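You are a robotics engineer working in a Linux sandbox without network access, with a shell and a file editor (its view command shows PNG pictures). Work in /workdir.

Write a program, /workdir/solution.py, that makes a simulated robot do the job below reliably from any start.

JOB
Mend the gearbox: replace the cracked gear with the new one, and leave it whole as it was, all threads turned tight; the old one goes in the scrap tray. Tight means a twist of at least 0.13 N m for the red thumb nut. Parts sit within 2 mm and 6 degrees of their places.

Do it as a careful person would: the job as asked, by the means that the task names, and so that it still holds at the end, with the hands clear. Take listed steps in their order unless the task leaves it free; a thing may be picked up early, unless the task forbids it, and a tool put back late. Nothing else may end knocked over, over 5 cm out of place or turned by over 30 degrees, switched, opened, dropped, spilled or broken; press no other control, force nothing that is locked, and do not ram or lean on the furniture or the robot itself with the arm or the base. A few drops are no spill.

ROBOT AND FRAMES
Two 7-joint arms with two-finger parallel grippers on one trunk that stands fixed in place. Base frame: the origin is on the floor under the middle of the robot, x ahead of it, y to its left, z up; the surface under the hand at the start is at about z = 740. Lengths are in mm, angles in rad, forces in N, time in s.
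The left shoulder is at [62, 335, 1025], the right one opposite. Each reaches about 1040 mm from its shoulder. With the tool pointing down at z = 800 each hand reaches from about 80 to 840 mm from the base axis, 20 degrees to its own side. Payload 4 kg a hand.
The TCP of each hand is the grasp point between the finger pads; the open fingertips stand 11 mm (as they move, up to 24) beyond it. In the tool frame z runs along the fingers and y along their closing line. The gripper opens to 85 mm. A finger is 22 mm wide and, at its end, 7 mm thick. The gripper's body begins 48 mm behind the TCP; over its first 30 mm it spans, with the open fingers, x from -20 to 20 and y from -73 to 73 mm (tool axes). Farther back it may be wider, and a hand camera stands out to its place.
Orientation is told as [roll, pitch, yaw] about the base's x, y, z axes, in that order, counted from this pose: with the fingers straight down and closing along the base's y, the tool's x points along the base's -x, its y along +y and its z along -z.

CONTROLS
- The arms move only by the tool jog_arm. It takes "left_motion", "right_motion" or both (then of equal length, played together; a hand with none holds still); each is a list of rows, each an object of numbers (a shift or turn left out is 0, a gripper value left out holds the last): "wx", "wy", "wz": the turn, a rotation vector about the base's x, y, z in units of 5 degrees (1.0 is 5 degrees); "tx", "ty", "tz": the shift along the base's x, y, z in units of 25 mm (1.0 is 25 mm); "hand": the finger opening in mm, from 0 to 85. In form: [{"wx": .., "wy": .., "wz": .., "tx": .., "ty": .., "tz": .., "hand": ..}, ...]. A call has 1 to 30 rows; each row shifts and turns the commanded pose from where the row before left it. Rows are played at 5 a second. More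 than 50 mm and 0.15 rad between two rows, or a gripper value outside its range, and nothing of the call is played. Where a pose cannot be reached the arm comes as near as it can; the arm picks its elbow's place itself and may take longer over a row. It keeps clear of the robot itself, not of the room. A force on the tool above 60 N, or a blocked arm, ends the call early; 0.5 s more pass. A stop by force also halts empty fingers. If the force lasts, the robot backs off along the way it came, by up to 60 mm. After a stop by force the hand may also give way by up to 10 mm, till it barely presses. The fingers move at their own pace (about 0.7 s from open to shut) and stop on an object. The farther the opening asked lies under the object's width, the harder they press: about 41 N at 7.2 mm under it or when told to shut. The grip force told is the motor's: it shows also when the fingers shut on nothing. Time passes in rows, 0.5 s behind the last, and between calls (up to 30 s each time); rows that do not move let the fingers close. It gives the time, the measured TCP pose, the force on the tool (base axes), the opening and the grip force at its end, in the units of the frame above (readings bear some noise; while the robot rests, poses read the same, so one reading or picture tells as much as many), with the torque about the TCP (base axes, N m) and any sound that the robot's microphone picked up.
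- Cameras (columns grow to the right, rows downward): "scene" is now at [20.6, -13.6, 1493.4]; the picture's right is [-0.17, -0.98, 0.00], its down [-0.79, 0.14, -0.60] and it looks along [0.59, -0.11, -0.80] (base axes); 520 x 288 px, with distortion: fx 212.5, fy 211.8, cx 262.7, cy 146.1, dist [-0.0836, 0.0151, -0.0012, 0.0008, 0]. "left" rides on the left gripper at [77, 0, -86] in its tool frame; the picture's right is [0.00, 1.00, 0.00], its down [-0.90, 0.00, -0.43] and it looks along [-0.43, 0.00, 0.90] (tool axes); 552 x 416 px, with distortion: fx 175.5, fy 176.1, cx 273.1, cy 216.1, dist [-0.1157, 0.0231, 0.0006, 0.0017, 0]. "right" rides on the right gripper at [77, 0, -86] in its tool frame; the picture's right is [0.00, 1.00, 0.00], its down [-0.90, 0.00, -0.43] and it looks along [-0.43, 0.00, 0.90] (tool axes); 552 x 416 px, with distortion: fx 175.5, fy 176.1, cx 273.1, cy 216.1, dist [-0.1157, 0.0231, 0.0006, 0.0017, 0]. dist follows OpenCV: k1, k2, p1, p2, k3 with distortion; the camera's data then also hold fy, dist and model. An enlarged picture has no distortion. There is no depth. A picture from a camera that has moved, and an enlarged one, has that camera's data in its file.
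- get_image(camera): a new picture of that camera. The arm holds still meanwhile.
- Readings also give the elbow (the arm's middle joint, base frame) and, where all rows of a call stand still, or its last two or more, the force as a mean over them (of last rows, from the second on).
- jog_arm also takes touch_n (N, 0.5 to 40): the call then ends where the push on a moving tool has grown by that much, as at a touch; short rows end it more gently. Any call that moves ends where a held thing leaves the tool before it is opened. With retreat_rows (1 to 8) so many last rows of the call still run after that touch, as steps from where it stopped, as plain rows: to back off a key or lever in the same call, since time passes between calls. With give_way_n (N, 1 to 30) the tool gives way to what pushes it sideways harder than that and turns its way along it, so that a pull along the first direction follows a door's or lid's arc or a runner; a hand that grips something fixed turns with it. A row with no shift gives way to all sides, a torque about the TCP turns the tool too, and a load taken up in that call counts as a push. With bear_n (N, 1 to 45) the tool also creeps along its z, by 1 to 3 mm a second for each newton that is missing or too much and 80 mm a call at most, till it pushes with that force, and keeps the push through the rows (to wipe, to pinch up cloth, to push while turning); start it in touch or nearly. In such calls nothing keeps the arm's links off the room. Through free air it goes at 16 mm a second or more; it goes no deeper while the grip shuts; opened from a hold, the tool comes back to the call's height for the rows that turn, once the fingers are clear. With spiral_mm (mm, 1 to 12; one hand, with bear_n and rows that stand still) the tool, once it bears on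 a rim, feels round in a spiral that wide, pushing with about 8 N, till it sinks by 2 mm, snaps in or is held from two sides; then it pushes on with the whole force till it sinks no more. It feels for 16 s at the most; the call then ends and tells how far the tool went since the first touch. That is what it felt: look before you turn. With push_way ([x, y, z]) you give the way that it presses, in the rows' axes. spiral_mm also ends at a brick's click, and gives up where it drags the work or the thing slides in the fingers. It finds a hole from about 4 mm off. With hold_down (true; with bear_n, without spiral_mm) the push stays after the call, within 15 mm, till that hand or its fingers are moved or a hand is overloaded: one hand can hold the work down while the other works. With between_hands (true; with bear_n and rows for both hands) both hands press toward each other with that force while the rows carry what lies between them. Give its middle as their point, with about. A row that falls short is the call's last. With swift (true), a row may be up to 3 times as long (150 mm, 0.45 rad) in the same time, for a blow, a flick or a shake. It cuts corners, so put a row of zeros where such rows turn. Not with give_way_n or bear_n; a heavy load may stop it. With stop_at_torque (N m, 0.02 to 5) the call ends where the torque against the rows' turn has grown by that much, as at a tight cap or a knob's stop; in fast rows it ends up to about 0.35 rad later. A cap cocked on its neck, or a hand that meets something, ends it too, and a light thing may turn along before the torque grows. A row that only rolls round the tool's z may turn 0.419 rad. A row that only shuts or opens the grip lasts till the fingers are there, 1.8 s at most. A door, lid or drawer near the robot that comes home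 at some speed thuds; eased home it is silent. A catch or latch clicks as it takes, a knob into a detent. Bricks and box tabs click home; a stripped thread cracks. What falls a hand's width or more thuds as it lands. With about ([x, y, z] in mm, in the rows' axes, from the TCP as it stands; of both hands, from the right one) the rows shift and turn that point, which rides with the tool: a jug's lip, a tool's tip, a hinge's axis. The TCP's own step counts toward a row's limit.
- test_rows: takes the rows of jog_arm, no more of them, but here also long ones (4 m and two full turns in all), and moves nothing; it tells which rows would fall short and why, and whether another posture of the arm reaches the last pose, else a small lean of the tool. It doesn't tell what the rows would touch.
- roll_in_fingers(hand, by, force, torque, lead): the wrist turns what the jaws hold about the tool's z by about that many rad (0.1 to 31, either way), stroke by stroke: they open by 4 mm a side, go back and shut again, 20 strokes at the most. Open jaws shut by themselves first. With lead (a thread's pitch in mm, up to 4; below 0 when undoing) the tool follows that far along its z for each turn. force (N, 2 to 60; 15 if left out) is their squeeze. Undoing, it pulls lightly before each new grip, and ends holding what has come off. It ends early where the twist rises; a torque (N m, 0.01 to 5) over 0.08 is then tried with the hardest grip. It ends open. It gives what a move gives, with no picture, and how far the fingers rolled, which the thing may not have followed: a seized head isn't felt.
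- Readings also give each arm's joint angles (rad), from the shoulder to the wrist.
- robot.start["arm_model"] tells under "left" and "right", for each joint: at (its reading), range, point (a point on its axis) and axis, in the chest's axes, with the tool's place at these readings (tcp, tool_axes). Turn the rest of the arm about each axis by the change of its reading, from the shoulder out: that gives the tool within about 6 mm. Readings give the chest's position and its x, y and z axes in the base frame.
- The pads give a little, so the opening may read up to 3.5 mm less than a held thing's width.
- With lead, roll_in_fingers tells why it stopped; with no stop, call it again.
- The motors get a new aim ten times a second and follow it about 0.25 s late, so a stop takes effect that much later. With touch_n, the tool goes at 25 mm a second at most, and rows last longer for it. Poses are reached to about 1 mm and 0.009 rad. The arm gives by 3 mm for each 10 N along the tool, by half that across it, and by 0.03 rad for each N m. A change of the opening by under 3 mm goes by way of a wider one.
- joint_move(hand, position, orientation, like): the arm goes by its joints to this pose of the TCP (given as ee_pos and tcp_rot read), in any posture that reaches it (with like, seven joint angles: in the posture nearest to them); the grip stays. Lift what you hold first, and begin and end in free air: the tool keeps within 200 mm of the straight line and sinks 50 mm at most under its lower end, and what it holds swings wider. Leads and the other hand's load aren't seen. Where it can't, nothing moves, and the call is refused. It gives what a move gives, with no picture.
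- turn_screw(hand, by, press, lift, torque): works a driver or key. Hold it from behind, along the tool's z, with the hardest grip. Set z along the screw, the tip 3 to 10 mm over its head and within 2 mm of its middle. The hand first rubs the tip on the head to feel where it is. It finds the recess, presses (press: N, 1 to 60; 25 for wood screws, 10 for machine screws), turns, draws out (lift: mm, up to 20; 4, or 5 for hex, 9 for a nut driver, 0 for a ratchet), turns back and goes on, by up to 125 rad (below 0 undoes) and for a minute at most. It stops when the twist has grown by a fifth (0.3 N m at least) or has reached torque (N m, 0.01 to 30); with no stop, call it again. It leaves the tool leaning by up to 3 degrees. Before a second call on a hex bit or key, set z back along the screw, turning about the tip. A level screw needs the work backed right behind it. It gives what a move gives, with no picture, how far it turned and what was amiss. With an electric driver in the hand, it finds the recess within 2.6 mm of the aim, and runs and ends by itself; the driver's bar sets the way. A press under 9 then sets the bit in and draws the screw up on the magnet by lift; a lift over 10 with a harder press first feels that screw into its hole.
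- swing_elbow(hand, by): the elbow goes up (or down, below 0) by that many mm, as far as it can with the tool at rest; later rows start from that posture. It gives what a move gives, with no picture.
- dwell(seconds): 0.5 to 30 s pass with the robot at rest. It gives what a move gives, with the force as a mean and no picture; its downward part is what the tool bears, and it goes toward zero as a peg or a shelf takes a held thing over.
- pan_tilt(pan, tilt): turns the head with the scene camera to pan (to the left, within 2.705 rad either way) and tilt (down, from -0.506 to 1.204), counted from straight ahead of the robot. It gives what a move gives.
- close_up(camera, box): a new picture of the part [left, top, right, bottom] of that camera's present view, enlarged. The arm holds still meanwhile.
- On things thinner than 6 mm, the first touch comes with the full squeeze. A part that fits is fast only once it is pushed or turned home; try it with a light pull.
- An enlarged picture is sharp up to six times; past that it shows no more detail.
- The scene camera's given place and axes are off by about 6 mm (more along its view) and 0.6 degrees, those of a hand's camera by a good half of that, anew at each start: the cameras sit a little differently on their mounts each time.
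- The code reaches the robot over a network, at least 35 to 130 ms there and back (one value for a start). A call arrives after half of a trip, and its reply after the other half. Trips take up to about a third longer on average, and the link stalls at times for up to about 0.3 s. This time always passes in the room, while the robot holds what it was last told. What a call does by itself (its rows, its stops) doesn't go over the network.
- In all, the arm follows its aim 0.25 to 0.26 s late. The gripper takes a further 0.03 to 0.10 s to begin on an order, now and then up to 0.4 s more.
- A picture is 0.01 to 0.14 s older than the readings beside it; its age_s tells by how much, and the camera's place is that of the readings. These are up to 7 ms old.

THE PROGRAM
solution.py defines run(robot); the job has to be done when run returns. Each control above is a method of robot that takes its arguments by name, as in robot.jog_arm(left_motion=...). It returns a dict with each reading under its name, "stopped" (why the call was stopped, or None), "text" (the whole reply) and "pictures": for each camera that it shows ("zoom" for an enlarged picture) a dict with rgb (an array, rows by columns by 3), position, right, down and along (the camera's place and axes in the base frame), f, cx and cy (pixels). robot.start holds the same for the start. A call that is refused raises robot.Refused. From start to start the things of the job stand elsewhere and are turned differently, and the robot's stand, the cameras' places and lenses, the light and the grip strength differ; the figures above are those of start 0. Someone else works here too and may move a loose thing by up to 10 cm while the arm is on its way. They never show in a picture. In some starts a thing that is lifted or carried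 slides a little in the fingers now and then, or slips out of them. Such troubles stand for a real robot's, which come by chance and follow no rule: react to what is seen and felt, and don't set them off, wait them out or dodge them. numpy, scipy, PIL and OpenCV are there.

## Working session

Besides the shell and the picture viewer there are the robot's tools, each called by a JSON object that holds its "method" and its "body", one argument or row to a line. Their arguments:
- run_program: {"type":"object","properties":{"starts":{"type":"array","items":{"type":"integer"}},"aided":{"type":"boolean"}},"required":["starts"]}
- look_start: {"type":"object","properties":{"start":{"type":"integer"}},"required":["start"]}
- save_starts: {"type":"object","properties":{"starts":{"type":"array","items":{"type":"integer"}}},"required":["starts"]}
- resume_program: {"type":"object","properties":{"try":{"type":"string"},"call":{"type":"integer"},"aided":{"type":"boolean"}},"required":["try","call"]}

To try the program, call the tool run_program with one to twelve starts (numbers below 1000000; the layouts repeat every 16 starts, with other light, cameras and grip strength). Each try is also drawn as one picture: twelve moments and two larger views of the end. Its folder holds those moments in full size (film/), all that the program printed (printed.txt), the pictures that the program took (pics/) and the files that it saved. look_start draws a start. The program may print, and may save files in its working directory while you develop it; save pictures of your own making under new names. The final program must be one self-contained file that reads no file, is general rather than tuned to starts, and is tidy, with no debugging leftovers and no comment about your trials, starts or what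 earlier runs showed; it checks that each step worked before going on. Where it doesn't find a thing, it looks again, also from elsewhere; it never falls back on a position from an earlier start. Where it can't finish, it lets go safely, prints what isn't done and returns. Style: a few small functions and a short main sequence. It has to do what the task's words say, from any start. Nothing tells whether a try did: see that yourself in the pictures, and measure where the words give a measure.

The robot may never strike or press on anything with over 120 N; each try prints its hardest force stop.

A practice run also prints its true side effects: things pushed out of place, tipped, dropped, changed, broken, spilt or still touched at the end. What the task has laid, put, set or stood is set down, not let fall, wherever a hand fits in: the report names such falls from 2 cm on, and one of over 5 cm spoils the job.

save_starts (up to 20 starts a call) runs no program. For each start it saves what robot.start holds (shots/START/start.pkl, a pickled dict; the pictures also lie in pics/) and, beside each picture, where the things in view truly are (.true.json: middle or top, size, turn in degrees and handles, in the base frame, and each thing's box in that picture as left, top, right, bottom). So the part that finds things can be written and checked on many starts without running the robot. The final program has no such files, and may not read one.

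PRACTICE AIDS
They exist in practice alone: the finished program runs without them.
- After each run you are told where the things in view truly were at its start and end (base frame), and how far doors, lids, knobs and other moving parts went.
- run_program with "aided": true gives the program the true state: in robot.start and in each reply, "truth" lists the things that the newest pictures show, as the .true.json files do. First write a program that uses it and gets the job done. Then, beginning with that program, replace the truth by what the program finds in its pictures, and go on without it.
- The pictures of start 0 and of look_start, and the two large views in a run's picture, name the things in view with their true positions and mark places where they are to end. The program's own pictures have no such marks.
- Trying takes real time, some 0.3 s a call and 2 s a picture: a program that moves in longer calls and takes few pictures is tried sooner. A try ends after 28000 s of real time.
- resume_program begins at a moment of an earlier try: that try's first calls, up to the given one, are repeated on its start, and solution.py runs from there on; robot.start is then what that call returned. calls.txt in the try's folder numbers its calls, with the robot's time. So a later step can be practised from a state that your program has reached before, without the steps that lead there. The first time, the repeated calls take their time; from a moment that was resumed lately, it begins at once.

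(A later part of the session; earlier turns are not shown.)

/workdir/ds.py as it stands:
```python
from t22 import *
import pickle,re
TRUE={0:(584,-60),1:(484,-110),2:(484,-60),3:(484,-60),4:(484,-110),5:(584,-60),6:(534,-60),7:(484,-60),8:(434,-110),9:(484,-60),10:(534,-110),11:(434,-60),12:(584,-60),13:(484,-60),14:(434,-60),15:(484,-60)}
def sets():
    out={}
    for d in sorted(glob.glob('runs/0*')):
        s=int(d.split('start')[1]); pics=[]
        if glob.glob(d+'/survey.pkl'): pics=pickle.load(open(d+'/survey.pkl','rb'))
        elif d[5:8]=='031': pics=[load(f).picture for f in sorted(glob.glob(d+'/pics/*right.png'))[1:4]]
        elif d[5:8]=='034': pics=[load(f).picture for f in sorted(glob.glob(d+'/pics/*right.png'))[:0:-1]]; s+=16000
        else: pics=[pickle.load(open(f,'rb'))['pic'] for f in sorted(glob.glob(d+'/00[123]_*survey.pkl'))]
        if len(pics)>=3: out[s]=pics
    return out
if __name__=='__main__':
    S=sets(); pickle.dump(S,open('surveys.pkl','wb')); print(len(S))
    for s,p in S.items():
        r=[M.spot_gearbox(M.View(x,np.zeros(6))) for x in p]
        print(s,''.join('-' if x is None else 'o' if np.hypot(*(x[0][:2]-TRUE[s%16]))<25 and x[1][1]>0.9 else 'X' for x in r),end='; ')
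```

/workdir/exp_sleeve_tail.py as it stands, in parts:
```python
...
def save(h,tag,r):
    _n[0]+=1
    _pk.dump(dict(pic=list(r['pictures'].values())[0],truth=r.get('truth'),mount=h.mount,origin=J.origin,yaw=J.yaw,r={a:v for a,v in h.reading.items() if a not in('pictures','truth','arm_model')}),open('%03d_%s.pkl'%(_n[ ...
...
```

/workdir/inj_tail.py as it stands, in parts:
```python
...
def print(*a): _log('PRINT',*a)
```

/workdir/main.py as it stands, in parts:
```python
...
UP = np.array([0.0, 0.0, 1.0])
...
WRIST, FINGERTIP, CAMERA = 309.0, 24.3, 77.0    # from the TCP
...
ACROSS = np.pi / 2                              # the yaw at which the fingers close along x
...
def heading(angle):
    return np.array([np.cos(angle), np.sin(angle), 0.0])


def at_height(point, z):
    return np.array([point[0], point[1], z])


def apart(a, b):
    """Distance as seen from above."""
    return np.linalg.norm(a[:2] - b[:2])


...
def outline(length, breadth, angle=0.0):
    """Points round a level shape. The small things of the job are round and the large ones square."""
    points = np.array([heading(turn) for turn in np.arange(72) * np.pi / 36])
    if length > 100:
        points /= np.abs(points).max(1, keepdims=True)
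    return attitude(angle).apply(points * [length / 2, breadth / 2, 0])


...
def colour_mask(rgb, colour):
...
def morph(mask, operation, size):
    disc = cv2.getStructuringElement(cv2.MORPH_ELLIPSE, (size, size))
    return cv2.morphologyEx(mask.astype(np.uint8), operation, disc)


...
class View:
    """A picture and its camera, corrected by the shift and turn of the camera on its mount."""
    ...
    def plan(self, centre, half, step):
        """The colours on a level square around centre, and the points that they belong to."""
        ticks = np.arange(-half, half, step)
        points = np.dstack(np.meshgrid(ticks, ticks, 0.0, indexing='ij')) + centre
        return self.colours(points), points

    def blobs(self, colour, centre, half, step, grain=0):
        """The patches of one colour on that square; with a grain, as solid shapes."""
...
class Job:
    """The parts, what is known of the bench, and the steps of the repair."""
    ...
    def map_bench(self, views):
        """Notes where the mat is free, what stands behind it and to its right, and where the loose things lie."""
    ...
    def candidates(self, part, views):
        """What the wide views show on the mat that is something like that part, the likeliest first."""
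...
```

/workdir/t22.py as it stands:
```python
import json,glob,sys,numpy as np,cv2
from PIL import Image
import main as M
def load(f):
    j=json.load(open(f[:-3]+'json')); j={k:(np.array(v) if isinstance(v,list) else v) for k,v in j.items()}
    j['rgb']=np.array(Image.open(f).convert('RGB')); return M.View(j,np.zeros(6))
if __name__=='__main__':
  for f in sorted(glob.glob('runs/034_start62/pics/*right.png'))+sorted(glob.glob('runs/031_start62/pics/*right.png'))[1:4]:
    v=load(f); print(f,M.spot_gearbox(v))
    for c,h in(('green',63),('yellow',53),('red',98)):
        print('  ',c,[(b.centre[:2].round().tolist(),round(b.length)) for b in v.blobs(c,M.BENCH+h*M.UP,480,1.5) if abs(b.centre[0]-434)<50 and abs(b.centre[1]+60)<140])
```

{"method": "run_program", "body": {
  "starts": [72,73,74,75,76,77,78,79,80,81,82,83]
}}

```text
start 72: the program ran to its end; ended at 1049 s after 464 calls; force stops 0; side effects: none; picture: runs/041_start72/film.png
truly, at the start (base frame, mm): white gear middle [434.0, -76.0, 799.0], turned -90.0 degrees; new gear middle [370.0, -380.0, 749.0], turned -151.0 degrees; green gear middle [434.0, -153.0, 808.0], turned -90.0 degrees; bridge bar middle [434.0, -110.0, 826.0], turned -90.0 degrees; red thumb nut middle [434.0, -8.0, 836.0], turned -90.0 degrees; red thumb nut middle [434.0, -212.0, 836.0], turned -90.0 degrees; cracked gear middle [434.0, -114.0, 794.0], turned -90.0 degrees; scrap tray top [291.0, -192.0, 744.0], turned -117.0 degrees; motor pinion middle [434.0, -38.0, 781.0], turned to 0.0 degrees (shut 0.0, open 360.0); scrap tray middle [291.0, -192.0, 754.0], turned -117.0 degrees; gearbox leaflet middle [725.0, -153.0, 873.0], turned -95.0 degrees; black plug middle [400.0, 317.0, 745.0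], turned -90.0 degrees
truly, at the end (base frame, mm): white gear middle [434.0, -76.0, 800.0], turned -94.0 degrees; new gear middle [434.0, -114.0, 794.0], turned -155.0 degrees; green gear middle [434.0, -153.0, 808.0], turned -114.0 degrees; bridge bar middle [434.0, -109.0, 826.0], turned -90.0 degrees; red thumb nut middle [434.0, -8.0, 836.0], turned -55.0 degrees; red thumb nut middle [434.0, -212.0, 836.0], turned -31.0 degrees; cracked gear middle [292.0, -193.0, 753.0], turned -90.0 degrees; scrap tray top [291.0, -192.0, 744.0], turned -117.0 degrees; motor pinion middle [434.0, -38.0, 781.0], turned to 5.0 degrees (shut 0.0, open 360.0); scrap tray middle [291.0, -192.0, 754.0], turned -117.0 degrees; black plug middle [400.0, 407.0, 745.0], turned -90.0 degrees; motor stand middle [549.0, 397.0, 806.0], turned -90.0 degrees; blue plug middle [400.0, 477.0, 745.0], turned -90.0 degrees; gearbox leaflet middle [725.0, -153.0, 873.0], turned -95.0 degrees; black plug middle [400.0, 317.0, 745.0], turned -90.0 degrees; black lead middle [292.0, 362.0, 743.0]
truly, parts that move: motor pinion turns from 0 (shut) to 360 (open) degrees: 0 at the start, 0 to 5 on the way, 5 at the end
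the green gear slipped out of the fingers
the fingers missed the green gear
The gearbox is mended and the cracked gear lies in the scrap tray.

start 73: the program ran to its end; ended at 973 s after 447 calls; force stops 0; side effects: none; picture: runs/041_start73/film.png
truly, at the start (base frame, mm): white gear middle [484.0, -26.0, 799.0], turned -90.0 degrees; new gear middle [313.0, -275.0, 749.0], turned 164.0 degrees; green gear middle [484.0, -103.0, 808.0], turned -90.0 degrees; bridge bar middle [484.0, -60.0, 826.0], turned -90.0 degrees; red thumb nut middle [484.0, 42.0, 836.0], turned -90.0 degrees; red thumb nut middle [484.0, -162.0, 836.0], turned -90.0 degrees; cracked gear middle [484.0, -64.0, 794.0], turned -90.0 degrees; scrap tray top [483.0, -282.0, 744.0], turned -85.0 degrees; motor pinion middle [484.0, 12.0, 781.0], turned to 0.0 degrees (shut 0.0, open 360.0); scrap tray middle [483.0, -282.0, 754.0], turned -85.0 degrees; gearbox leaflet middle [707.0, -141.0, 873.0], turned -80.0 degrees; black plug middle [450.0, 367.0, 745.0], turned -90.0 degrees; motor stand middle [599.0, 447.0, 806.0], turned -90.0 degrees
truly, at the end (base frame, mm): white gear middle [484.0, -26.0, 799.0], turned -90.0 degrees; new gear middle [484.0, -64.0, 794.0], turned 175.0 degrees; green gear middle [484.0, -102.0, 808.0], turned -89.0 degrees; bridge bar middle [485.0, -61.0, 826.0], turned -90.0 degrees; red thumb nut middle [484.0, 42.0, 836.0], turned -49.0 degrees; red thumb nut middle [484.0, -162.0, 836.0], turned -63.0 degrees; cracked gear middle [483.0, -282.0, 753.0], turned -90.0 degrees; scrap tray top [483.0, -282.0, 744.0], turned -85.0 degrees; motor pinion middle [484.0, 12.0, 781.0], turned to 0.0 degrees (shut 0.0, open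 360.0); gearbox leaflet middle [707.0, -141.0, 873.0], turned -80.0 degrees; black lead middle [342.0, 412.0, 743.0]; black plug middle [450.0, 457.0, 745.0], turned -90.0 degrees; scrap tray middle [483.0, -282.0, 754.0], turned -85.0 degrees; black plug middle [450.0, 367.0, 745.0], turned -90.0 degrees; blue plug middle [450.0, 527.0, 745.0], turned -90.0 degrees; motor stand middle [599.0, 447.0, 806.0], turned -90.0 degrees
truly, parts that move: motor pinion turns from 0 (shut) to 360 (open) degrees: 0 at the start, 0 to 0 on the way, 0 at the end
The gearbox is mended and the cracked gear lies in the scrap tray.

start 74: the program ran to its end; ended at 1000 s after 444 calls; force stops 0; side effects: none; picture: runs/041_start74/film.png
truly, at the start (base frame, mm): white gear middle [534.0, -76.0, 799.0], turned -90.0 degrees; new gear middle [508.0, -370.0, 749.0], turned -103.0 degrees; green gear middle [534.0, -152.0, 808.0], turned -90.0 degrees; bridge bar middle [534.0, -110.0, 826.0], turned -90.0 degrees; red thumb nut middle [534.0, -8.0, 836.0], turned -90.0 degrees; red thumb nut middle [534.0, -212.0, 836.0], turned -90.0 degrees; cracked gear middle [534.0, -114.0, 794.0], turned -90.0 degrees; scrap tray top [354.0, -212.0, 744.0], turned -91.0 degrees; motor pinion middle [534.0, -38.0, 781.0], turned to 0.0 degrees (shut 0.0, open 360.0); scrap tray middle [354.0, -212.0, 754.0], turned -91.0 degrees; black plug middle [500.0, 317.0, 745.0], turned -90.0 degrees; gearbox leaflet middle [783.0, -90.0, 873.0], turned -111.0 degrees; black lead middle [391.0, 362.0, 743.0]
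truly, at the end (base frame, mm): white gear middle [534.0, -76.0, 799.0], turned -90.0 degrees; new gear middle [534.0, -114.0, 794.0], turned -102.0 degrees; green gear middle [534.0, -152.0, 808.0], turned -85.0 degrees; bridge bar middle [534.0, -110.0, 826.0], turned -90.0 degrees; red thumb nut middle [534.0, -8.0, 836.0], turned -49.0 degrees; red thumb nut middle [534.0, -212.0, 836.0], turned -56.0 degrees; cracked gear middle [353.0, -212.0, 753.0], turned -90.0 degrees; scrap tray top [354.0, -212.0, 744.0], turned -91.0 degrees; motor pinion middle [534.0, -38.0, 781.0], turned to 0.0 degrees (shut 0.0, open 360.0); scrap tray middle [354.0, -212.0, 754.0], turned -91.0 degrees; black lead middle [391.0, 362.0, 743.0]; blue lead middle [392.0, 522.0, 743.0]; black plug middle [500.0, 407.0, 745.0], turned -90.0 degrees; blue plug middle [500.0, 477.0, 745.0], turned -90.0 degrees; black plug middle [500.0, 317.0, 745.0], turned -90.0 degrees; blue plug middle [500.0, 567.0, 745.0], turned -90.0 degrees
truly, parts that move: motor pinion turns from 0 (shut) to 360 (open) degrees: 0 at the start, 0 to 0 on the way, 0 at the end
The gearbox is mended and the cracked gear lies in the scrap tray.

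start 75: the program ran to its end; ended at 818 s after 525 calls; force stops 0; side effects: drive cracked was dropped, not set down; picture: runs/041_start75/film.png
truly, at the start (base frame, mm): white gear middle [434.0, -26.0, 799.0], turned -90.0 degrees; new gear middle [273.0, -76.0, 749.0], turned -135.0 degrees; green gear middle [434.0, -102.0, 808.0], turned -90.0 degrees; bridge bar middle [434.0, -60.0, 826.0], turned -90.0 degrees; red thumb nut middle [434.0, 42.0, 836.0], turned -90.0 degrees; red thumb nut middle [434.0, -162.0, 836.0], turned -90.0 degrees; cracked gear middle [434.0, -64.0, 794.0], turned -90.0 degrees; scrap tray top [383.0, -305.0, 744.0], turned 44.0 degrees; motor pinion middle [434.0, 12.0, 781.0], turned to 0.0 degrees (shut 0.0, open 360.0); gearbox leaflet middle [634.0, 22.0, 873.0], turned -91.0 degrees; scrap tray middle [383.0, -305.0, 754.0], turned 44.0 degrees; black plug middle [400.0, 367.0, 745.0], turned -90.0 degrees
truly, at the end (base frame, mm): white gear middle [434.0, -26.0, 799.0], turned -90.0 degrees; new gear middle [273.0, -76.0, 749.0], turned -135.0 degrees; green gear middle [274.0, 121.0, 753.0], turned -90.0 degrees; bridge bar middle [343.0, -44.0, 744.0], turned -90.0 degrees; red thumb nut middle [335.0, 151.0, 746.0], turned -78.0 degrees; red thumb nut middle [260.0, 59.0, 746.0], turned -76.0 degrees; cracked gear middle [507.0, -102.0, 749.0], turned -69.0 degrees; scrap tray top [383.0, -305.0, 744.0], turned 44.0 degrees; motor pinion middle [434.0, 12.0, 781.0], turned to 0.0 degrees (shut 0.0, open 360.0); gearbox leaflet middle [634.0, 22.0, 873.0], turned -91.0 degrees; black plug middle [400.0, 457.0, 745.0], turned -90.0 degrees; motor stand middle [549.0, 447.0, 806.0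], turned -90.0 degrees; black plug middle [400.0, 367.0, 745.0], turned -90.0 degrees; black lead middle [291.0, 412.0, 743.0]; blue plug middle [400.0, 527.0, 745.0], turned -90.0 degrees; scrap tray middle [383.0, -305.0, 754.0], turned 44.0 degrees
truly, parts that move: motor pinion turns from 0 (shut) to 360 (open) degrees: 0 at the start, 0 to 0 on the way, 0 at the end
the cracked gear slipped out of the fingers
the fingers missed the cracked gear
the cracked gear is not in sight
the fingers missed the cracked gear
the cracked gear is not in sight
the fingers missed the cracked gear
the cracked gear is not in sight
the fingers missed the cracked gear
the cracked gear is not in sight
the fingers missed the cracked gear
the cracked gear is not in sight
the fingers missed the cracked gear
Stopped: the fingers missed the cracked gear. Not done:
  scrap cracked gear
  put on new gear
  put on green gear
  put on sleeve
  put on bar
  put on thumb nut
  put on thumb nut

start 76: the program ran to its end; ended at 1043 s after 481 calls; force stops 0; side effects: none; picture: runs/041_start76/film.png
truly, at the start (base frame, mm): white gear middle [584.0, -26.0, 799.0], turned -90.0 degrees; new gear middle [491.0, -319.0, 749.0], turned -99.0 degrees; green gear middle [584.0, -102.0, 808.0], turned -90.0 degrees; bridge bar middle [584.0, -60.0, 826.0], turned -90.0 degrees; red thumb nut middle [584.0, 42.0, 836.0], turned -90.0 degrees; red thumb nut middle [584.0, -162.0, 836.0], turned -90.0 degrees; cracked gear middle [584.0, -64.0, 794.0], turned -90.0 degrees; scrap tray top [442.0, -113.0, 744.0], turned 30.0 degrees; motor pinion middle [584.0, 12.0, 781.0], turned to 0.0 degrees (shut 0.0, open 360.0); scrap tray middle [442.0, -113.0, 754.0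], turned 30.0 degrees; black plug middle [550.0, 367.0, 745.0], turned -90.0 degrees; black lead middle [441.0, 412.0, 743.0]; gearbox leaflet middle [819.0, -17.0, 873.0], turned -99.0 degrees; black plug middle [550.0, 457.0, 745.0], turned -90.0 degrees; motor stand middle [699.0, 447.0, 806.0], turned -90.0 degrees
truly, at the end (base frame, mm): white gear middle [584.0, -26.0, 799.0], turned -99.0 degrees; new gear middle [584.0, -64.0, 794.0], turned -99.0 degrees; green gear middle [584.0, -102.0, 808.0], turned -85.0 degrees; bridge bar middle [584.0, -60.0, 826.0], turned -90.0 degrees; red thumb nut middle [584.0, 42.0, 836.0], turned -48.0 degrees; red thumb nut middle [584.0, -162.0, 836.0], turned -60.0 degrees; cracked gear middle [441.0, -114.0, 753.0], turned -89.0 degrees; scrap tray top [442.0, -113.0, 744.0], turned 30.0 degrees; scrap tray middle [442.0, -113.0, 754.0], turned 30.0 degrees; motor pinion middle [584.0, 12.0, 781.0], turned to 16.5 degrees (shut 0.0, open 360.0); black lead middle [441.0, 412.0, 743.0]; black plug middle [550.0, 457.0, 745.0], turned -90.0 degrees; blue lead middle [442.0, 572.0, 743.0]; black plug middle [550.0, 367.0, 745.0], turned -90.0 degrees; blue plug middle [550.0, 527.0, 745.0], turned -90.0 degrees
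truly, parts that move: motor pinion turns from 0 (shut) to 360 (open) degrees: 0 at the start, 0 to 16.5 on the way, 16.5 at the end
the cracked gear slipped out of the fingers
the new gear slipped out of the fingers
the fingers missed the new gear
The gearbox is mended and the cracked gear lies in the scrap tray.

start 77: the program ran to its end; ended at 956 s after 431 calls; force stops 0; side effects: none; picture: runs/041_start77/film.png
truly, at the start (base frame, mm): white gear middle [484.0, -26.0, 799.0], turned -90.0 degrees; new gear middle [324.0, -199.0, 749.0], turned 99.0 degrees; green gear middle [484.0, -102.0, 808.0], turned -90.0 degrees; bridge bar middle [484.0, -60.0, 826.0], turned -90.0 degrees; red thumb nut middle [484.0, 42.0, 836.0], turned -90.0 degrees; red thumb nut middle [484.0, -162.0, 836.0], turned -90.0 degrees; cracked gear middle [484.0, -64.0, 794.0], turned -90.0 degrees; scrap tray top [509.0, -295.0, 744.0], turned -94.0 degrees; scrap tray middle [509.0, -295.0, 754.0], turned -94.0 degrees; motor pinion middle [484.0, 12.0, 781.0], turned to 0.0 degrees (shut 0.0, open 360.0); gearbox leaflet middle [745.0, -84.0, 873.0], turned -74.0 degrees; black plug middle [450.0, 367.0, 745.0], turned -90.0 degrees
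truly, at the end (base frame, mm): white gear middle [484.0, -26.0, 799.0], turned -93.0 degrees; new gear middle [484.0, -64.0, 794.0], turned 92.0 degrees; green gear middle [484.0, -103.0, 808.0], turned -90.0 degrees; bridge bar middle [484.0, -60.0, 826.0], turned -90.0 degrees; red thumb nut middle [484.0, 42.0, 836.0], turned -46.0 degrees; red thumb nut middle [484.0, -162.0, 836.0], turned -56.0 degrees; cracked gear middle [509.0, -294.0, 753.0], turned -90.0 degrees; scrap tray top [509.0, -295.0, 744.0], turned -94.0 degrees; motor pinion middle [484.0, 12.0, 781.0], turned to 2.5 degrees (shut 0.0, open 360.0); black lead middle [341.0, 412.0, 743.0]; black plug middle [450.0, 457.0, 745.0], turned -90.0 degrees; black plug middle [450.0, 367.0, 745.0], turned -90.0 degrees; gearbox leaflet middle [745.0, -84.0, 873.0], turned -74.0 degrees; scrap tray middle [509.0, -295.0, 754.0], turned -94.0 degrees; blue plug middle [450.0, 527.0, 745.0], turned -90.0 degrees; motor stand middle [599.0, 447.0, 806.0], turned -90.0 degrees
truly, parts that move: motor pinion turns from 0 (shut) to 360 (open) degrees: 0 at the start, 0 to 2.5 on the way, 2.5 at the end
The gearbox is mended and the cracked gear lies in the scrap tray.

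start 78: the program ran to its end; ended at 1076 s after 479 calls; force stops 0; side effects: none; picture: runs/041_start78/film.png
truly, at the start (base frame, mm): white gear middle [434.0, -26.0, 799.0], turned -90.0 degrees; new gear middle [313.0, -371.0, 749.0], turned -142.0 degrees; green gear middle [434.0, -102.0, 808.0], turned -90.0 degrees; bridge bar middle [434.0, -60.0, 826.0], turned -90.0 degrees; red thumb nut middle [434.0, 42.0, 836.0], turned -90.0 degrees; red thumb nut middle [434.0, -162.0, 836.0], turned -90.0 degrees; cracked gear middle [434.0, -64.0, 794.0], turned -90.0 degrees; scrap tray top [336.0, -154.0, 744.0], turned -99.0 degrees; motor pinion middle [434.0, 12.0, 781.0], turned to 0.0 degrees (shut 0.0, open 360.0); scrap tray middle [336.0, -154.0, 754.0], turned -99.0 degrees; gearbox leaflet middle [710.0, -76.0, 873.0], turned -76.0 degrees
truly, at the end (base frame, mm): white gear middle [434.0, -26.0, 800.0], turned -86.0 degrees; new gear middle [434.0, -64.0, 794.0], turned -150.0 degrees; green gear middle [434.0, -102.0, 808.0], turned -74.0 degrees; bridge bar middle [434.0, -59.0, 826.0], turned -90.0 degrees; red thumb nut middle [434.0, 42.0, 836.0], turned -2.0 degrees; red thumb nut middle [434.0, -162.0, 836.0], turned -57.0 degrees; cracked gear middle [336.0, -152.0, 753.0], turned -90.0 degrees; scrap tray top [336.0, -154.0, 744.0], turned -99.0 degrees; motor pinion middle [434.0, 12.0, 781.0], turned to -4.3 degrees (shut 0.0, open 360.0); scrap tray middle [336.0, -154.0, 754.0], turned -99.0 degrees; gearbox leaflet middle [710.0, -76.0, 873.0], turned -76.0 degrees; black plug middle [400.0, 457.0, 745.0], turned -90.0 degrees; black plug middle [400.0, 367.0, 745.0], turned -90.0 degrees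; motor stand middle [549.0, 447.0, 806.0], turned -90.0 degrees; black lead middle [291.0, 412.0, 743.0]; blue plug middle [400.0, 527.0, 745.0], turned -90.0 degrees
truly, parts that move: motor pinion turns from 0 (shut) to 360 (open) degrees: 0 at the start, -4.3 to 0 on the way, -4.3 at the end
the green gear slipped out of the fingers
the fingers missed the green gear
The gearbox is mended and the cracked gear lies in the scrap tray.

start 79: the program ran to its end; ended at 975 s after 434 calls; force stops 0; side effects: none; picture: runs/041_start79/film.png
truly, at the start (base frame, mm): white gear middle [484.0, -26.0, 799.0], turned -90.0 degrees; new gear middle [323.0, -130.0, 749.0], turned 141.0 degrees; green gear middle [484.0, -102.0, 808.0], turned -90.0 degrees; bridge bar middle [484.0, -60.0, 826.0], turned -90.0 degrees; red thumb nut middle [484.0, 42.0, 836.0], turned -90.0 degrees; red thumb nut middle [484.0, -162.0, 836.0], turned -90.0 degrees; cracked gear middle [484.0, -64.0, 794.0], turned -90.0 degrees; scrap tray top [509.0, -295.0, 744.0], turned -94.0 degrees; motor pinion middle [484.0, 12.0, 781.0], turned to 0.0 degrees (shut 0.0, open 360.0); gearbox leaflet middle [694.0, 21.0, 873.0], turned -106.0 degrees; scrap tray middle [509.0, -295.0, 754.0], turned -94.0 degrees; black plug middle [450.0, 367.0, 745.0], turned -90.0 degrees; black lead middle [341.0, 412.0, 743.0]
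truly, at the end (base frame, mm): white gear middle [484.0, -26.0, 799.0], turned -90.0 degrees; new gear middle [484.0, -64.0, 794.0], turned 147.0 degrees; green gear middle [484.0, -102.0, 808.0], turned -90.0 degrees; bridge bar middle [484.0, -60.0, 826.0], turned -90.0 degrees; red thumb nut middle [484.0, 42.0, 836.0], turned -51.0 degrees; red thumb nut middle [484.0, -162.0, 836.0], turned -55.0 degrees; cracked gear middle [508.0, -297.0, 753.0], turned -90.0 degrees; scrap tray top [509.0, -295.0, 744.0], turned -94.0 degrees; motor pinion middle [484.0, 12.0, 781.0], turned to 0.0 degrees (shut 0.0, open 360.0); gearbox leaflet middle [694.0, 21.0, 873.0], turned -106.0 degrees; black lead middle [341.0, 412.0, 743.0]; black plug middle [450.0, 457.0, 745.0], turned -90.0 degrees; black plug middle [450.0, 367.0, 745.0], turned -90.0 degrees; scrap tray middle [509.0, -295.0, 754.0], turned -94.0 degrees; blue plug middle [450.0, 527.0, 745.0], turned -90.0 degrees; motor stand middle [599.0, 447.0, 806.0], turned -90.0 degrees
truly, parts that move: motor pinion turns from 0 (shut) to 360 (open) degrees: 0 at the start, 0 to 0 on the way, 0 at the end
The gearbox is mended and the cracked gear lies in the scrap tray.

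start 80: the program ran to its end; ended at 1139 s after 522 calls; force stops 0; side effects: none; picture: runs/041_start80/film.png
truly, at the start (base frame, mm): white gear middle [584.0, -26.0, 799.0], turned -90.0 degrees; new gear middle [476.0, -207.0, 749.0], turned 113.0 degrees; green gear middle [584.0, -102.0, 808.0], turned -90.0 degrees; bridge bar middle [584.0, -60.0, 826.0], turned -90.0 degrees; red thumb nut middle [584.0, 42.0, 836.0], turned -90.0 degrees; red thumb nut middle [584.0, -162.0, 836.0], turned -90.0 degrees; cracked gear middle [584.0, -64.0, 794.0], turned -90.0 degrees; scrap tray top [609.0, -295.0, 744.0], turned -94.0 degrees; motor pinion middle [584.0, 12.0, 781.0], turned to 0.0 degrees (shut 0.0, open 360.0); scrap tray middle [609.0, -295.0, 754.0], turned -94.0 degrees; black plug middle [550.0, 367.0, 745.0], turned -90.0 degrees
truly, at the end (base frame, mm): white gear middle [584.0, -26.0, 800.0], turned -84.0 degrees; new gear middle [584.0, -64.0, 794.0], turned 115.0 degrees; green gear middle [584.0, -102.0, 808.0], turned -90.0 degrees; bridge bar middle [584.0, -59.0, 826.0], turned -90.0 degrees; red thumb nut middle [584.0, 42.0, 836.0], turned -17.0 degrees; red thumb nut middle [584.0, -162.0, 836.0], turned -60.0 degrees; cracked gear middle [610.0, -295.0, 753.0], turned -89.0 degrees; scrap tray top [609.0, -295.0, 744.0], turned -94.0 degrees; motor pinion middle [584.0, 12.0, 781.0], turned to -8.3 degrees (shut 0.0, open 360.0); black lead middle [441.0, 412.0, 743.0]; black plug middle [550.0, 457.0, 745.0], turned -90.0 degrees; blue lead middle [442.0, 572.0, 743.0]; black plug middle [550.0, 367.0, 745.0], turned -90.0 degrees; blue plug middle [550.0, 527.0, 745.0], turned -90.0 degrees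; scrap tray middle [609.0, -295.0, 754.0], turned -94.0 degrees
truly, parts that move: motor pinion turns from 0 (shut) to 360 (open) degrees: 0 at the start, -8.3 to 0 on the way, -8.3 at the end
the thumb nut slipped out of the fingers
the fingers missed the thumb nut
the thumb nut slipped out of the fingers
the fingers missed the thumb nut
the fingers missed the thumb nut
The gearbox is mended and the cracked gear lies in the scrap tray.

start 81: the program ran to its end; ended at 960 s after 418 calls; force stops 0; side effects: none; picture: runs/041_start81/film.png
truly, at the start (base frame, mm): white gear middle [484.0, -76.0, 799.0], turned -90.0 degrees; new gear middle [351.0, -194.0, 749.0], turned 71.0 degrees; green gear middle [484.0, -152.0, 808.0], turned -90.0 degrees; bridge bar middle [484.0, -110.0, 826.0], turned -90.0 degrees; red thumb nut middle [484.0, -8.0, 836.0], turned -90.0 degrees; red thumb nut middle [484.0, -212.0, 836.0], turned -90.0 degrees; cracked gear middle [484.0, -114.0, 794.0], turned -90.0 degrees; scrap tray top [433.0, -376.0, 744.0], turned -65.0 degrees; motor pinion middle [484.0, -38.0, 781.0], turned to 0.0 degrees (shut 0.0, open 360.0); gearbox leaflet middle [724.0, -53.0, 873.0], turned -70.0 degrees; scrap tray middle [433.0, -376.0, 754.0], turned -65.0 degrees; black plug middle [450.0, 317.0, 745.0], turned -90.0 degrees
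truly, at the end (base frame, mm): white gear middle [484.0, -76.0, 799.0], turned -90.0 degrees; new gear middle [484.0, -114.0, 794.0], turned 76.0 degrees; green gear middle [484.0, -153.0, 808.0], turned -84.0 degrees; bridge bar middle [484.0, -109.0, 826.0], turned -90.0 degrees; red thumb nut middle [484.0, -8.0, 836.0], turned -51.0 degrees; red thumb nut middle [484.0, -212.0, 836.0], turned -46.0 degrees; cracked gear middle [434.0, -377.0, 753.0], turned -89.0 degrees; scrap tray top [433.0, -376.0, 744.0], turned -65.0 degrees; motor pinion middle [484.0, -38.0, 781.0], turned to 0.0 degrees (shut 0.0, open 360.0); gearbox leaflet middle [724.0, -53.0, 873.0], turned -70.0 degrees; black plug middle [450.0, 407.0, 745.0], turned -90.0 degrees; black lead middle [341.0, 362.0, 743.0]; blue plug middle [450.0, 477.0, 745.0], turned -90.0 degrees; blue lead middle [342.0, 522.0, 743.0]; black plug middle [450.0, 317.0, 745.0], turned -90.0 degrees; motor stand middle [599.0, 397.0, 806.0], turned -90.0 degrees
truly, parts that move: motor pinion turns from 0 (shut) to 360 (open) degrees: 0 at the start, 0 to 0 on the way, 0 at the end
The gearbox is mended and the cracked gear lies in the scrap tray.

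start 82: the program ran to its end; ended at 1167 s after 541 calls; force stops 0; side effects: none; picture: runs/041_start82/film.png
truly, at the start (base frame, mm): white gear middle [484.0, -26.0, 799.0], turned -90.0 degrees; new gear middle [363.0, -300.0, 749.0], turned 60.0 degrees; green gear middle [484.0, -102.0, 808.0], turned -90.0 degrees; bridge bar middle [484.0, -60.0, 826.0], turned -90.0 degrees; red thumb nut middle [484.0, 42.0, 836.0], turned -90.0 degrees; red thumb nut middle [484.0, -162.0, 836.0], turned -90.0 degrees; cracked gear middle [484.0, -64.0, 794.0], turned -90.0 degrees; scrap tray top [509.0, -295.0, 744.0], turned -94.0 degrees; gearbox leaflet middle [638.0, 68.0, 873.0], turned -89.0 degrees; motor pinion middle [484.0, 12.0, 781.0], turned to 0.0 degrees (shut 0.0, open 360.0); scrap tray middle [509.0, -295.0, 754.0], turned -94.0 degrees; black plug middle [450.0, 367.0, 745.0], turned -90.0 degrees
truly, at the end (base frame, mm): white gear middle [484.0, -26.0, 800.0], turned -88.0 degrees; new gear middle [484.0, -64.0, 794.0], turned 60.0 degrees; green gear middle [484.0, -103.0, 808.0], turned -91.0 degrees; bridge bar middle [485.0, -60.0, 826.0], turned -90.0 degrees; red thumb nut middle [484.0, 42.0, 836.0], turned -52.0 degrees; red thumb nut middle [484.0, -162.0, 836.0], turned -44.0 degrees; cracked gear middle [510.0, -296.0, 753.0], turned -90.0 degrees; scrap tray top [509.0, -295.0, 744.0], turned -94.0 degrees; motor pinion middle [484.0, 12.0, 781.0], turned to -0.0 degrees (shut 0.0, open 360.0); gearbox leaflet middle [638.0, 68.0, 873.0], turned -89.0 degrees; black lead middle [341.0, 412.0, 743.0]; black plug middle [450.0, 457.0, 745.0], turned -90.0 degrees; black plug middle [450.0, 367.0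, 745.0], turned -90.0 degrees; scrap tray middle [509.0, -295.0, 754.0], turned -94.0 degrees; blue plug middle [450.0, 527.0, 745.0], turned -90.0 degrees; motor stand middle [599.0, 447.0, 806.0], turned -90.0 degrees
truly, parts that move: motor pinion turns from 0 (shut) to 360 (open) degrees: 0 at the start, 0 to 0 on the way, -0 at the end
the thumb nut slipped out of the fingers
the fingers missed the thumb nut
the fingers missed the bar
the bar does not go down to its seat
The gearbox is mended and the cracked gear lies in the scrap tray.

start 83: the program ran to its end; ended at 996 s after 447 calls; force stops 0; side effects: none; picture: runs/041_start83/film.png
truly, at the start (base frame, mm): white gear middle [484.0, -26.0, 799.0], turned -90.0 degrees; new gear middle [408.0, -56.0, 749.0], turned -11.0 degrees; green gear middle [484.0, -103.0, 808.0], turned -90.0 degrees; bridge bar middle [484.0, -60.0, 826.0], turned -90.0 degrees; red thumb nut middle [484.0, 42.0, 836.0], turned -90.0 degrees; red thumb nut middle [484.0, -162.0, 836.0], turned -90.0 degrees; cracked gear middle [484.0, -64.0, 794.0], turned -90.0 degrees; scrap tray top [323.0, -337.0, 744.0], turned -56.0 degrees; motor pinion middle [484.0, 12.0, 781.0], turned to 0.0 degrees (shut 0.0, open 360.0); scrap tray middle [323.0, -337.0, 754.0], turned -56.0 degrees; gearbox leaflet middle [765.0, -173.0, 873.0], turned -87.0 degrees; black plug middle [450.0, 367.0, 745.0], turned -90.0 degrees
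truly, at the end (base frame, mm): white gear middle [484.0, -26.0, 799.0], turned -90.0 degrees; new gear middle [484.0, -64.0, 794.0], turned -34.0 degrees; green gear middle [484.0, -103.0, 808.0], turned -89.0 degrees; bridge bar middle [484.0, -59.0, 826.0], turned -90.0 degrees; red thumb nut middle [484.0, 42.0, 836.0], turned -58.0 degrees; red thumb nut middle [484.0, -162.0, 836.0], turned -45.0 degrees; cracked gear middle [323.0, -337.0, 753.0], turned -90.0 degrees; scrap tray top [323.0, -337.0, 744.0], turned -56.0 degrees; motor pinion middle [484.0, 12.0, 781.0], turned to 0.0 degrees (shut 0.0, open 360.0); black lead middle [342.0, 412.0, 743.0]; black plug middle [450.0, 457.0, 745.0], turned -90.0 degrees; black plug middle [450.0, 367.0, 745.0], turned -90.0 degrees; blue plug middle [450.0, 527.0, 745.0], turned -90.0 degrees; motor stand middle [599.0, 447.0, 806.0], turned -90.0 degrees; blue lead middle [342.0, 572.0, 743.0]; gearbox leaflet middle [765.0, -173.0, 873.0], turned -87.0 degrees
truly, parts that move: motor pinion turns from 0 (shut) to 360 (open) degrees: 0 at the start, 0 to 0 on the way, 0 at the end
The gearbox is mended and the cracked gear lies in the scrap tray.
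```

View /workdir/runs/041_start75/film.png

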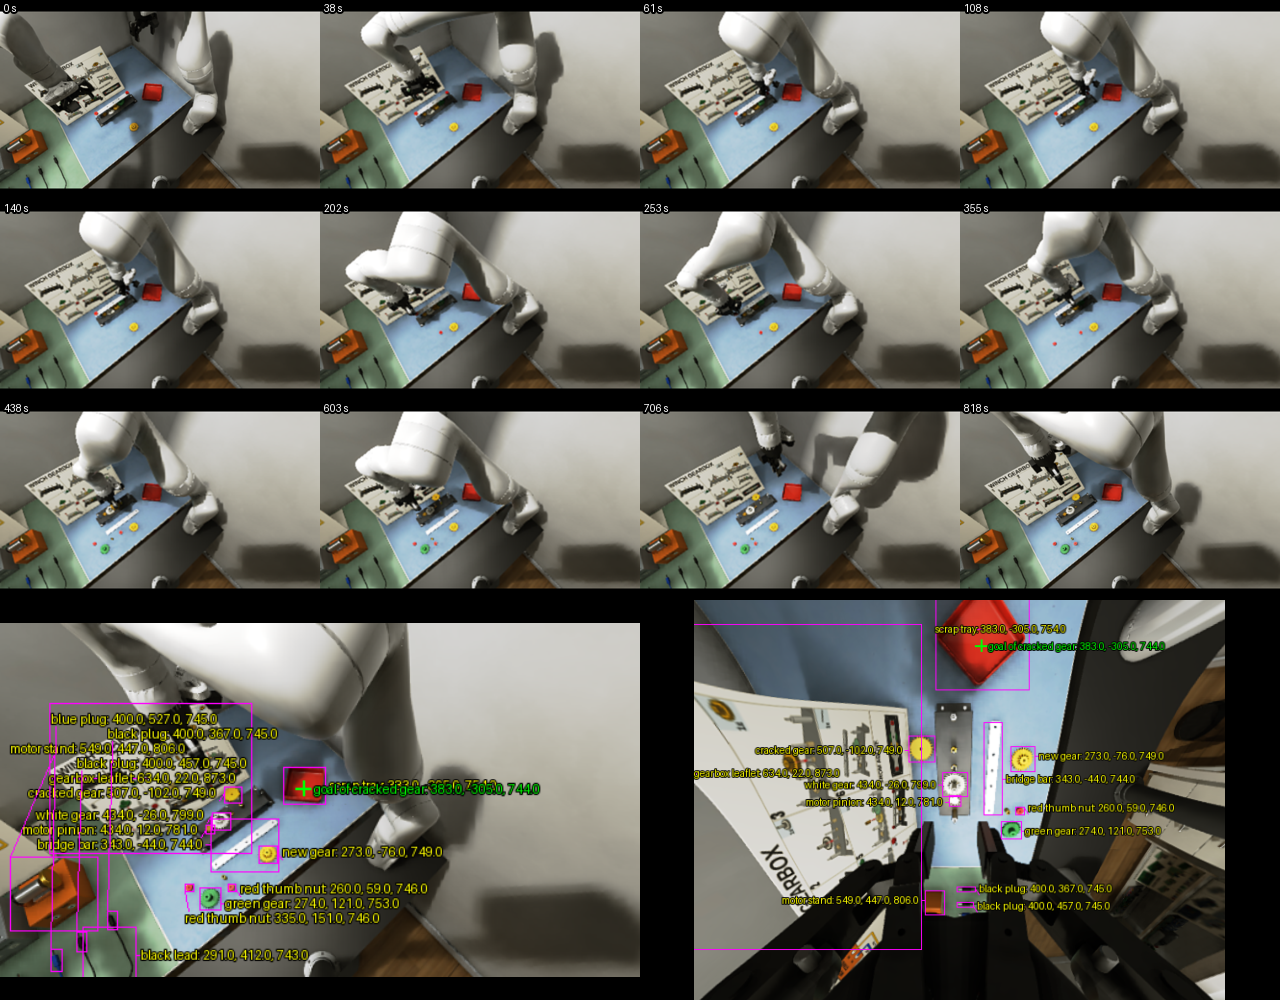

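```bash
cd /workdir && python3 - <<'EOF'
import glob,json
for f in sorted(glob.glob('runs/041_start75/pics/*.json'))[15:48]:
    print(f[-16:],json.load(open(f))['position'])
EOF
sed -n '250,300p' runs/041_start75/calls.txt | tr '\n' ';'; cat inj_tail.py
```

```text
cs/036_zoom.json [435.5, -177.9, 977.6]
cs/039_zoom.json [435.3, 26.8, 976.8]
cs/246_zoom.json [384.9, -295.5, 975.0]
cs/262_zoom.json [384.3, -306.0, 977.6]
cs/275_zoom.json [383.3, -305.3, 975.8]
cs/277_zoom.json [437.6, -63.1, 975.9]
s/279_right.json [428.9, -150.3, 1143.4]
s/281_right.json [430.2, -344.0, 1146.6]
s/283_right.json [433.0, 36.8, 1149.9]
cs/285_zoom.json [271.5, -83.7, 973.8]
cs/287_zoom.json [438.1, 55.7, 974.5]
cs/289_zoom.json [433.5, -57.0, 976.8]
cs/291_zoom.json [293.7, -62.8, 977.7]
cs/293_zoom.json [435.8, -137.7, 977.6]
cs/295_zoom.json [293.3, -143.8, 977.3]
cs/297_zoom.json [435.5, 25.5, 977.2]
cs/300_zoom.json [293.0, 20.3, 975.0]
cs/302_zoom.json [382.5, -306.4, 974.7]
s/304_right.json [541.7, -172.0, 1175.2]
s/306_right.json [339.2, -178.1, 1147.3]
s/308_right.json [362.0, -298.6, 1147.1]
s/310_right.json [519.1, -376.1, 1177.2]
cs/312_zoom.json [273.8, -79.4, 975.0]
cs/314_zoom.json [349.3, 139.9, 976.4]
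cs/317_zoom.json [288.9, -82.6, 897.9]
cs/318_zoom.json [288.9, -82.6, 898.0]
cs/323_zoom.json [385.1, -304.5, 972.7]
cs/334_zoom.json [383.2, -303.6, 976.0]
cs/336_zoom.json [439.8, -68.4, 975.5]
s/338_right.json [426.4, -144.1, 1149.8]
s/340_right.json [430.1, -345.6, 1144.3]
s/343_right.json [429.7, 31.4, 1145.3]
cs/345_zoom.json [275.7, -75.1, 974.4]
250 479.4 s close_up;251 481.2 s jog_arm;252 481.3 s close_up;253 483.0 s jog_arm;254 483.1 s close_up;255 485.1 s jog_arm;256 485.2 s close_up;257 486.8 s jog_arm;258 486.9 s close_up;259 489.5 s jog_arm;260 489.6 s close_up;261 492.0 s jog_arm;262 492.1 s get_image;263 494.1 s jog_arm;264 494.2 s get_image;265 495.8 s jog_arm;266 495.9 s get_image;267 497.7 s jog_arm;268 497.8 s get_image;269 501.2 s jog_arm;270 501.3 s close_up;271 503.3 s jog_arm;272 503.4 s close_up;273 505.4 s jog_arm;274 509.4 s jog_arm;275 509.5 s close_up;276 509.6 s close_up;277 511.6 s jog_arm;278 513.0 s jog_arm;279 515.2 s jog_arm;280 515.3 s close_up;281 516.8 s jog_arm;282 518.7 s jog_arm;283 521.1 s jog_arm;284 523.5 s jog_arm;285 524.5 s jog_arm;286 525.5 s jog_arm;287 527.5 s jog_arm;288 529.1 s jog_arm;289 530.9 s jog_arm;290 532.7 s jog_arm;291 532.8 s close_up;292 535.0 s jog_arm;293 535.1 s close_up;294 537.0 s jog_arm;295 537.0 s get_image;296 539.0 s jog_arm;297 539.1 s get_image;298 542.1 s jog_arm;299 542.2 s get_image;300 544.6 s jog_arm;
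# ---- fault injection (development only)
import random as _rd
_ARM={'on':None}
_attempt=Job.attempt
def _att(s,step,*parts):
    if parts:
        _rd.seed(str((s.origin.round(3).tolist(),step.__name__,parts[0].name,parts[0].along)))
        _ARM['on']=_rd.choice(['rise']*2+['follow']*6+['lower']*2) if _rd.random()<_P.get(parts[0].name,1) else None
        if step.__name__=='put_on' and _ARM['on']=='lower': _ARM['on']='follow'
    return _attempt(s,step,*parts)
_att.__name__='attempt'; Job.attempt=_att
_P={}
_play=Hand.play
def play(s,rows,**o):
    f=_sys._getframe(1); st=[]
    while f: st.append(f.f_code.co_name); f=f.f_back
    if s.load and _ARM['on'] in st and ('carry' in st or 'set_down' in st):
        k=_rd.randrange(max(len(rows)-1,1)); _ARM['on']=None
        rows=[dict(r) for r in rows[:k+3]][:28]; k=min(k,len(rows)-1); rows[k]['hand']=s.reading['right_grip_width']+5
        rows+=[{},{'hand':0.0}]
        _log('INJECT',s.load.name,st[:3],k,len(rows))
    return _play(s,rows,**o)
Hand.play=play
def print(*a): _log('PRINT',*a)
```

```bash
cd /workdir && cat > t27.py <<'EOF'
from t22 import *
from main import *
import pickle
class R: start=pickle.load(open('shots/11/start.pkl','rb'))
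def mkjob(views,o):
    j=Job(R); j.origin=np.array([*o,740.]); j.yaw=np.pi/2; j.map_bench(views); return j
if __name__=='__main__':
    fs=sorted(glob.glob('runs/041_start75/pics/*right.png'))
    print([f[-13:] for f in fs[:12]])
    j=mkjob([load(f) for f in fs[1:4]],(434,-60))
    V=[load(f'runs/041_start75/pics/{n}_right.png') for n in (279,281,283)]
    for b in j.candidates(j.cracked,V): print(b, j.backdrop.query(at_height(b.centre+CAMERA*heading(ACROSS),740))[0])
    for v in V: print([(b.centre.round(),round(b.length),round(b.breadth)) for b in v.blobs('yellow',j.origin+8*UP,500,1.2) if apart(b.centre,np.array([507,-102]))<30])
    g=np.array([507,-102,740.]); around=(0.7*55+12)*outline(2,2); print('mat around',np.mean(j.taken.query(g+around)[0]>3))
    for yaw in np.arange(0,3.7,0.3): print(round(yaw,1),round(j.backdrop.query(g+CAMERA*heading(yaw))[0]))
    rgb,pts=V[0].plan(j.origin,330,0.8); im=np.clip(rgb,0,255).astype(np.uint8)
    for p in j.backdrop.data:
        i,k=((p-pts[0,0])[:2]/0.8).astype(int)
        if 0<=i<len(im) and 0<=k<len(im): im[i,k]=(255,0,255)
    Image.fromarray(im[::-1,::-1]).save('p75.png')
EOF
python3 t27.py
```

```text
['000_right.png', '008_right.png', '010_right.png', '013_right.png', '279_right.png', '281_right.png', '283_right.png', '304_right.png', '306_right.png', '308_right.png', '310_right.png', '338_right.png']
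Blob(centre=array([ 511.40126105, -108.99035947,  748.        ]), length=56.98259658813477, breadth=55.46470947265625, angle=np.float64(2.8198459091271237)) 30.59874046659059
Blob(centre=array([277.00717564, -81.14871878, 748.        ]), length=52.111689758300784, breadth=52.111689758300784, angle=np.float64(0.7853981633974483)) 264.9928660919791
Blob(centre=array([852.2949823 , -84.11879129, 748.        ]), length=58.899905395507815, breadth=53.80882568359375, angle=np.float64(0.7853949676041402)) 1.9192743756817252
Blob(centre=array([434.2760771,  43.9188411, 748.       ]), length=35.99998779296875, breadth=28.7999755859375, angle=np.float64(1.5707963267948966)) 111.727701204304
[(array([ 512., -108.,  748.]), 55, 54)]
[(array([ 517., -111.,  748.]), 70, 41)]
[(array([ 511., -109.,  748.]), 57, 55)]
mat around 0.4027777777777778
0.0 3
0.3 2
0.6 2
0.9 2
1.2 7
1.5 30
1.8 53
2.1 74
2.4 92
2.7 105
3.0 110
3.3 107
3.6 100
```

View /workdir/p75.png

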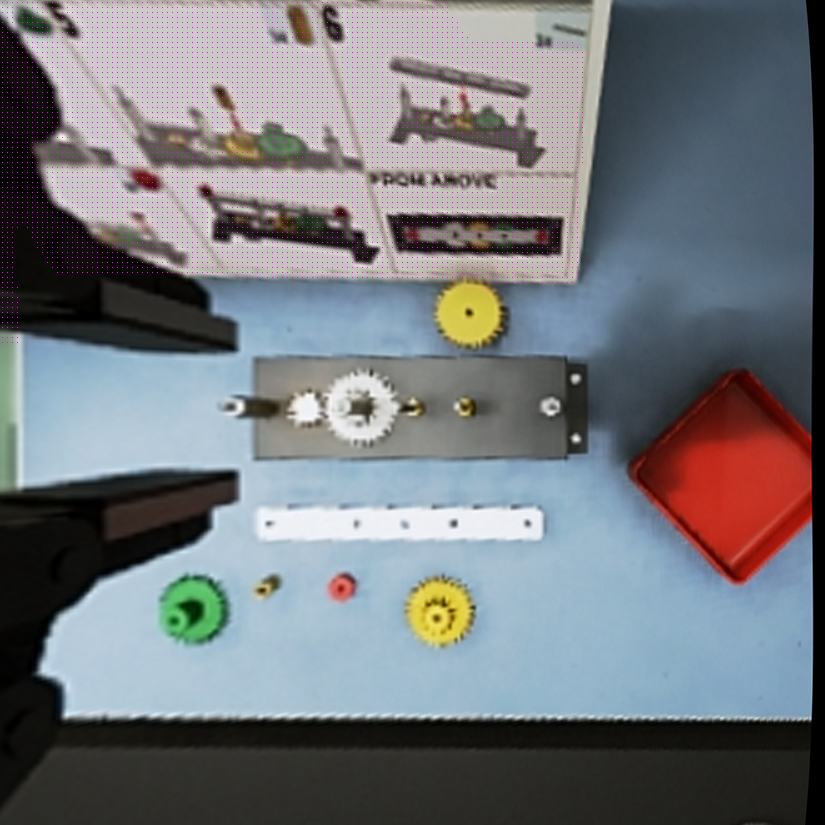

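```bash
cd /workdir && sed -i "s/d\[5:8\]=='031'/d[5:8] in('031','041')/" ds.py && python3 -c "
from ds import *
S=sets(); pickle.dump(S,open('surveys.pkl','wb')); print(len(S))" && cat > t28.py <<'EOF'
from t27 import *
from ds import TRUE
from PIL import ImageDraw
S=pickle.load(open('surveys.pkl','rb'))
keys=sorted(S,key=lambda s:(s%16,s))
W=Image.new('RGB',(11*180,8*150))
for n,s in enumerate(keys):
    V=[View(x,np.zeros(6)) for x in S[s][:3]]; j=mkjob(V,TRUE[s%16])
    rgb,pts=V[0].plan(j.origin,520,4); im=np.clip(rgb,0,255).astype(np.uint8)
    for data,c in((j.taken.data,(255,255,0)),(j.backdrop.data,(255,0,255))):
        i,k=np.round((data-pts[0,0])[:,:2]/4).astype(int).T; im[i,k]=(0.5*np.clip(rgb[i,k],0,255)+0.5*np.array(c))
    p=Image.fromarray(im[::-1,::-1][40:200,20:240]).resize((178,148)); ImageDraw.Draw(p).text((2,2),str(s),fill='white'); W.paste(p,((n%11)*180,(n//11)*150))
W.save('maps.png')
W=Image.new('RGB',(3*390,780))
for n,x in enumerate(S[75][:3]):
    rgb,_=View(x,np.zeros(6)).plan(np.array([434,-60,740.]),520,4)
    W.paste(Image.fromarray(np.clip(rgb,0,255).astype(np.uint8)[::-1,::-1]).resize((390,390)),(n*390,0))
    W.paste(Image.fromarray(255*morph(colour_mask(rgb,'mat'),cv2.MORPH_OPEN,3)[::-1,::-1]).resize((390,390)),(n*390,390))
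W.save('m75.png')
EOF
python3 t28.py
```

```text
85
```

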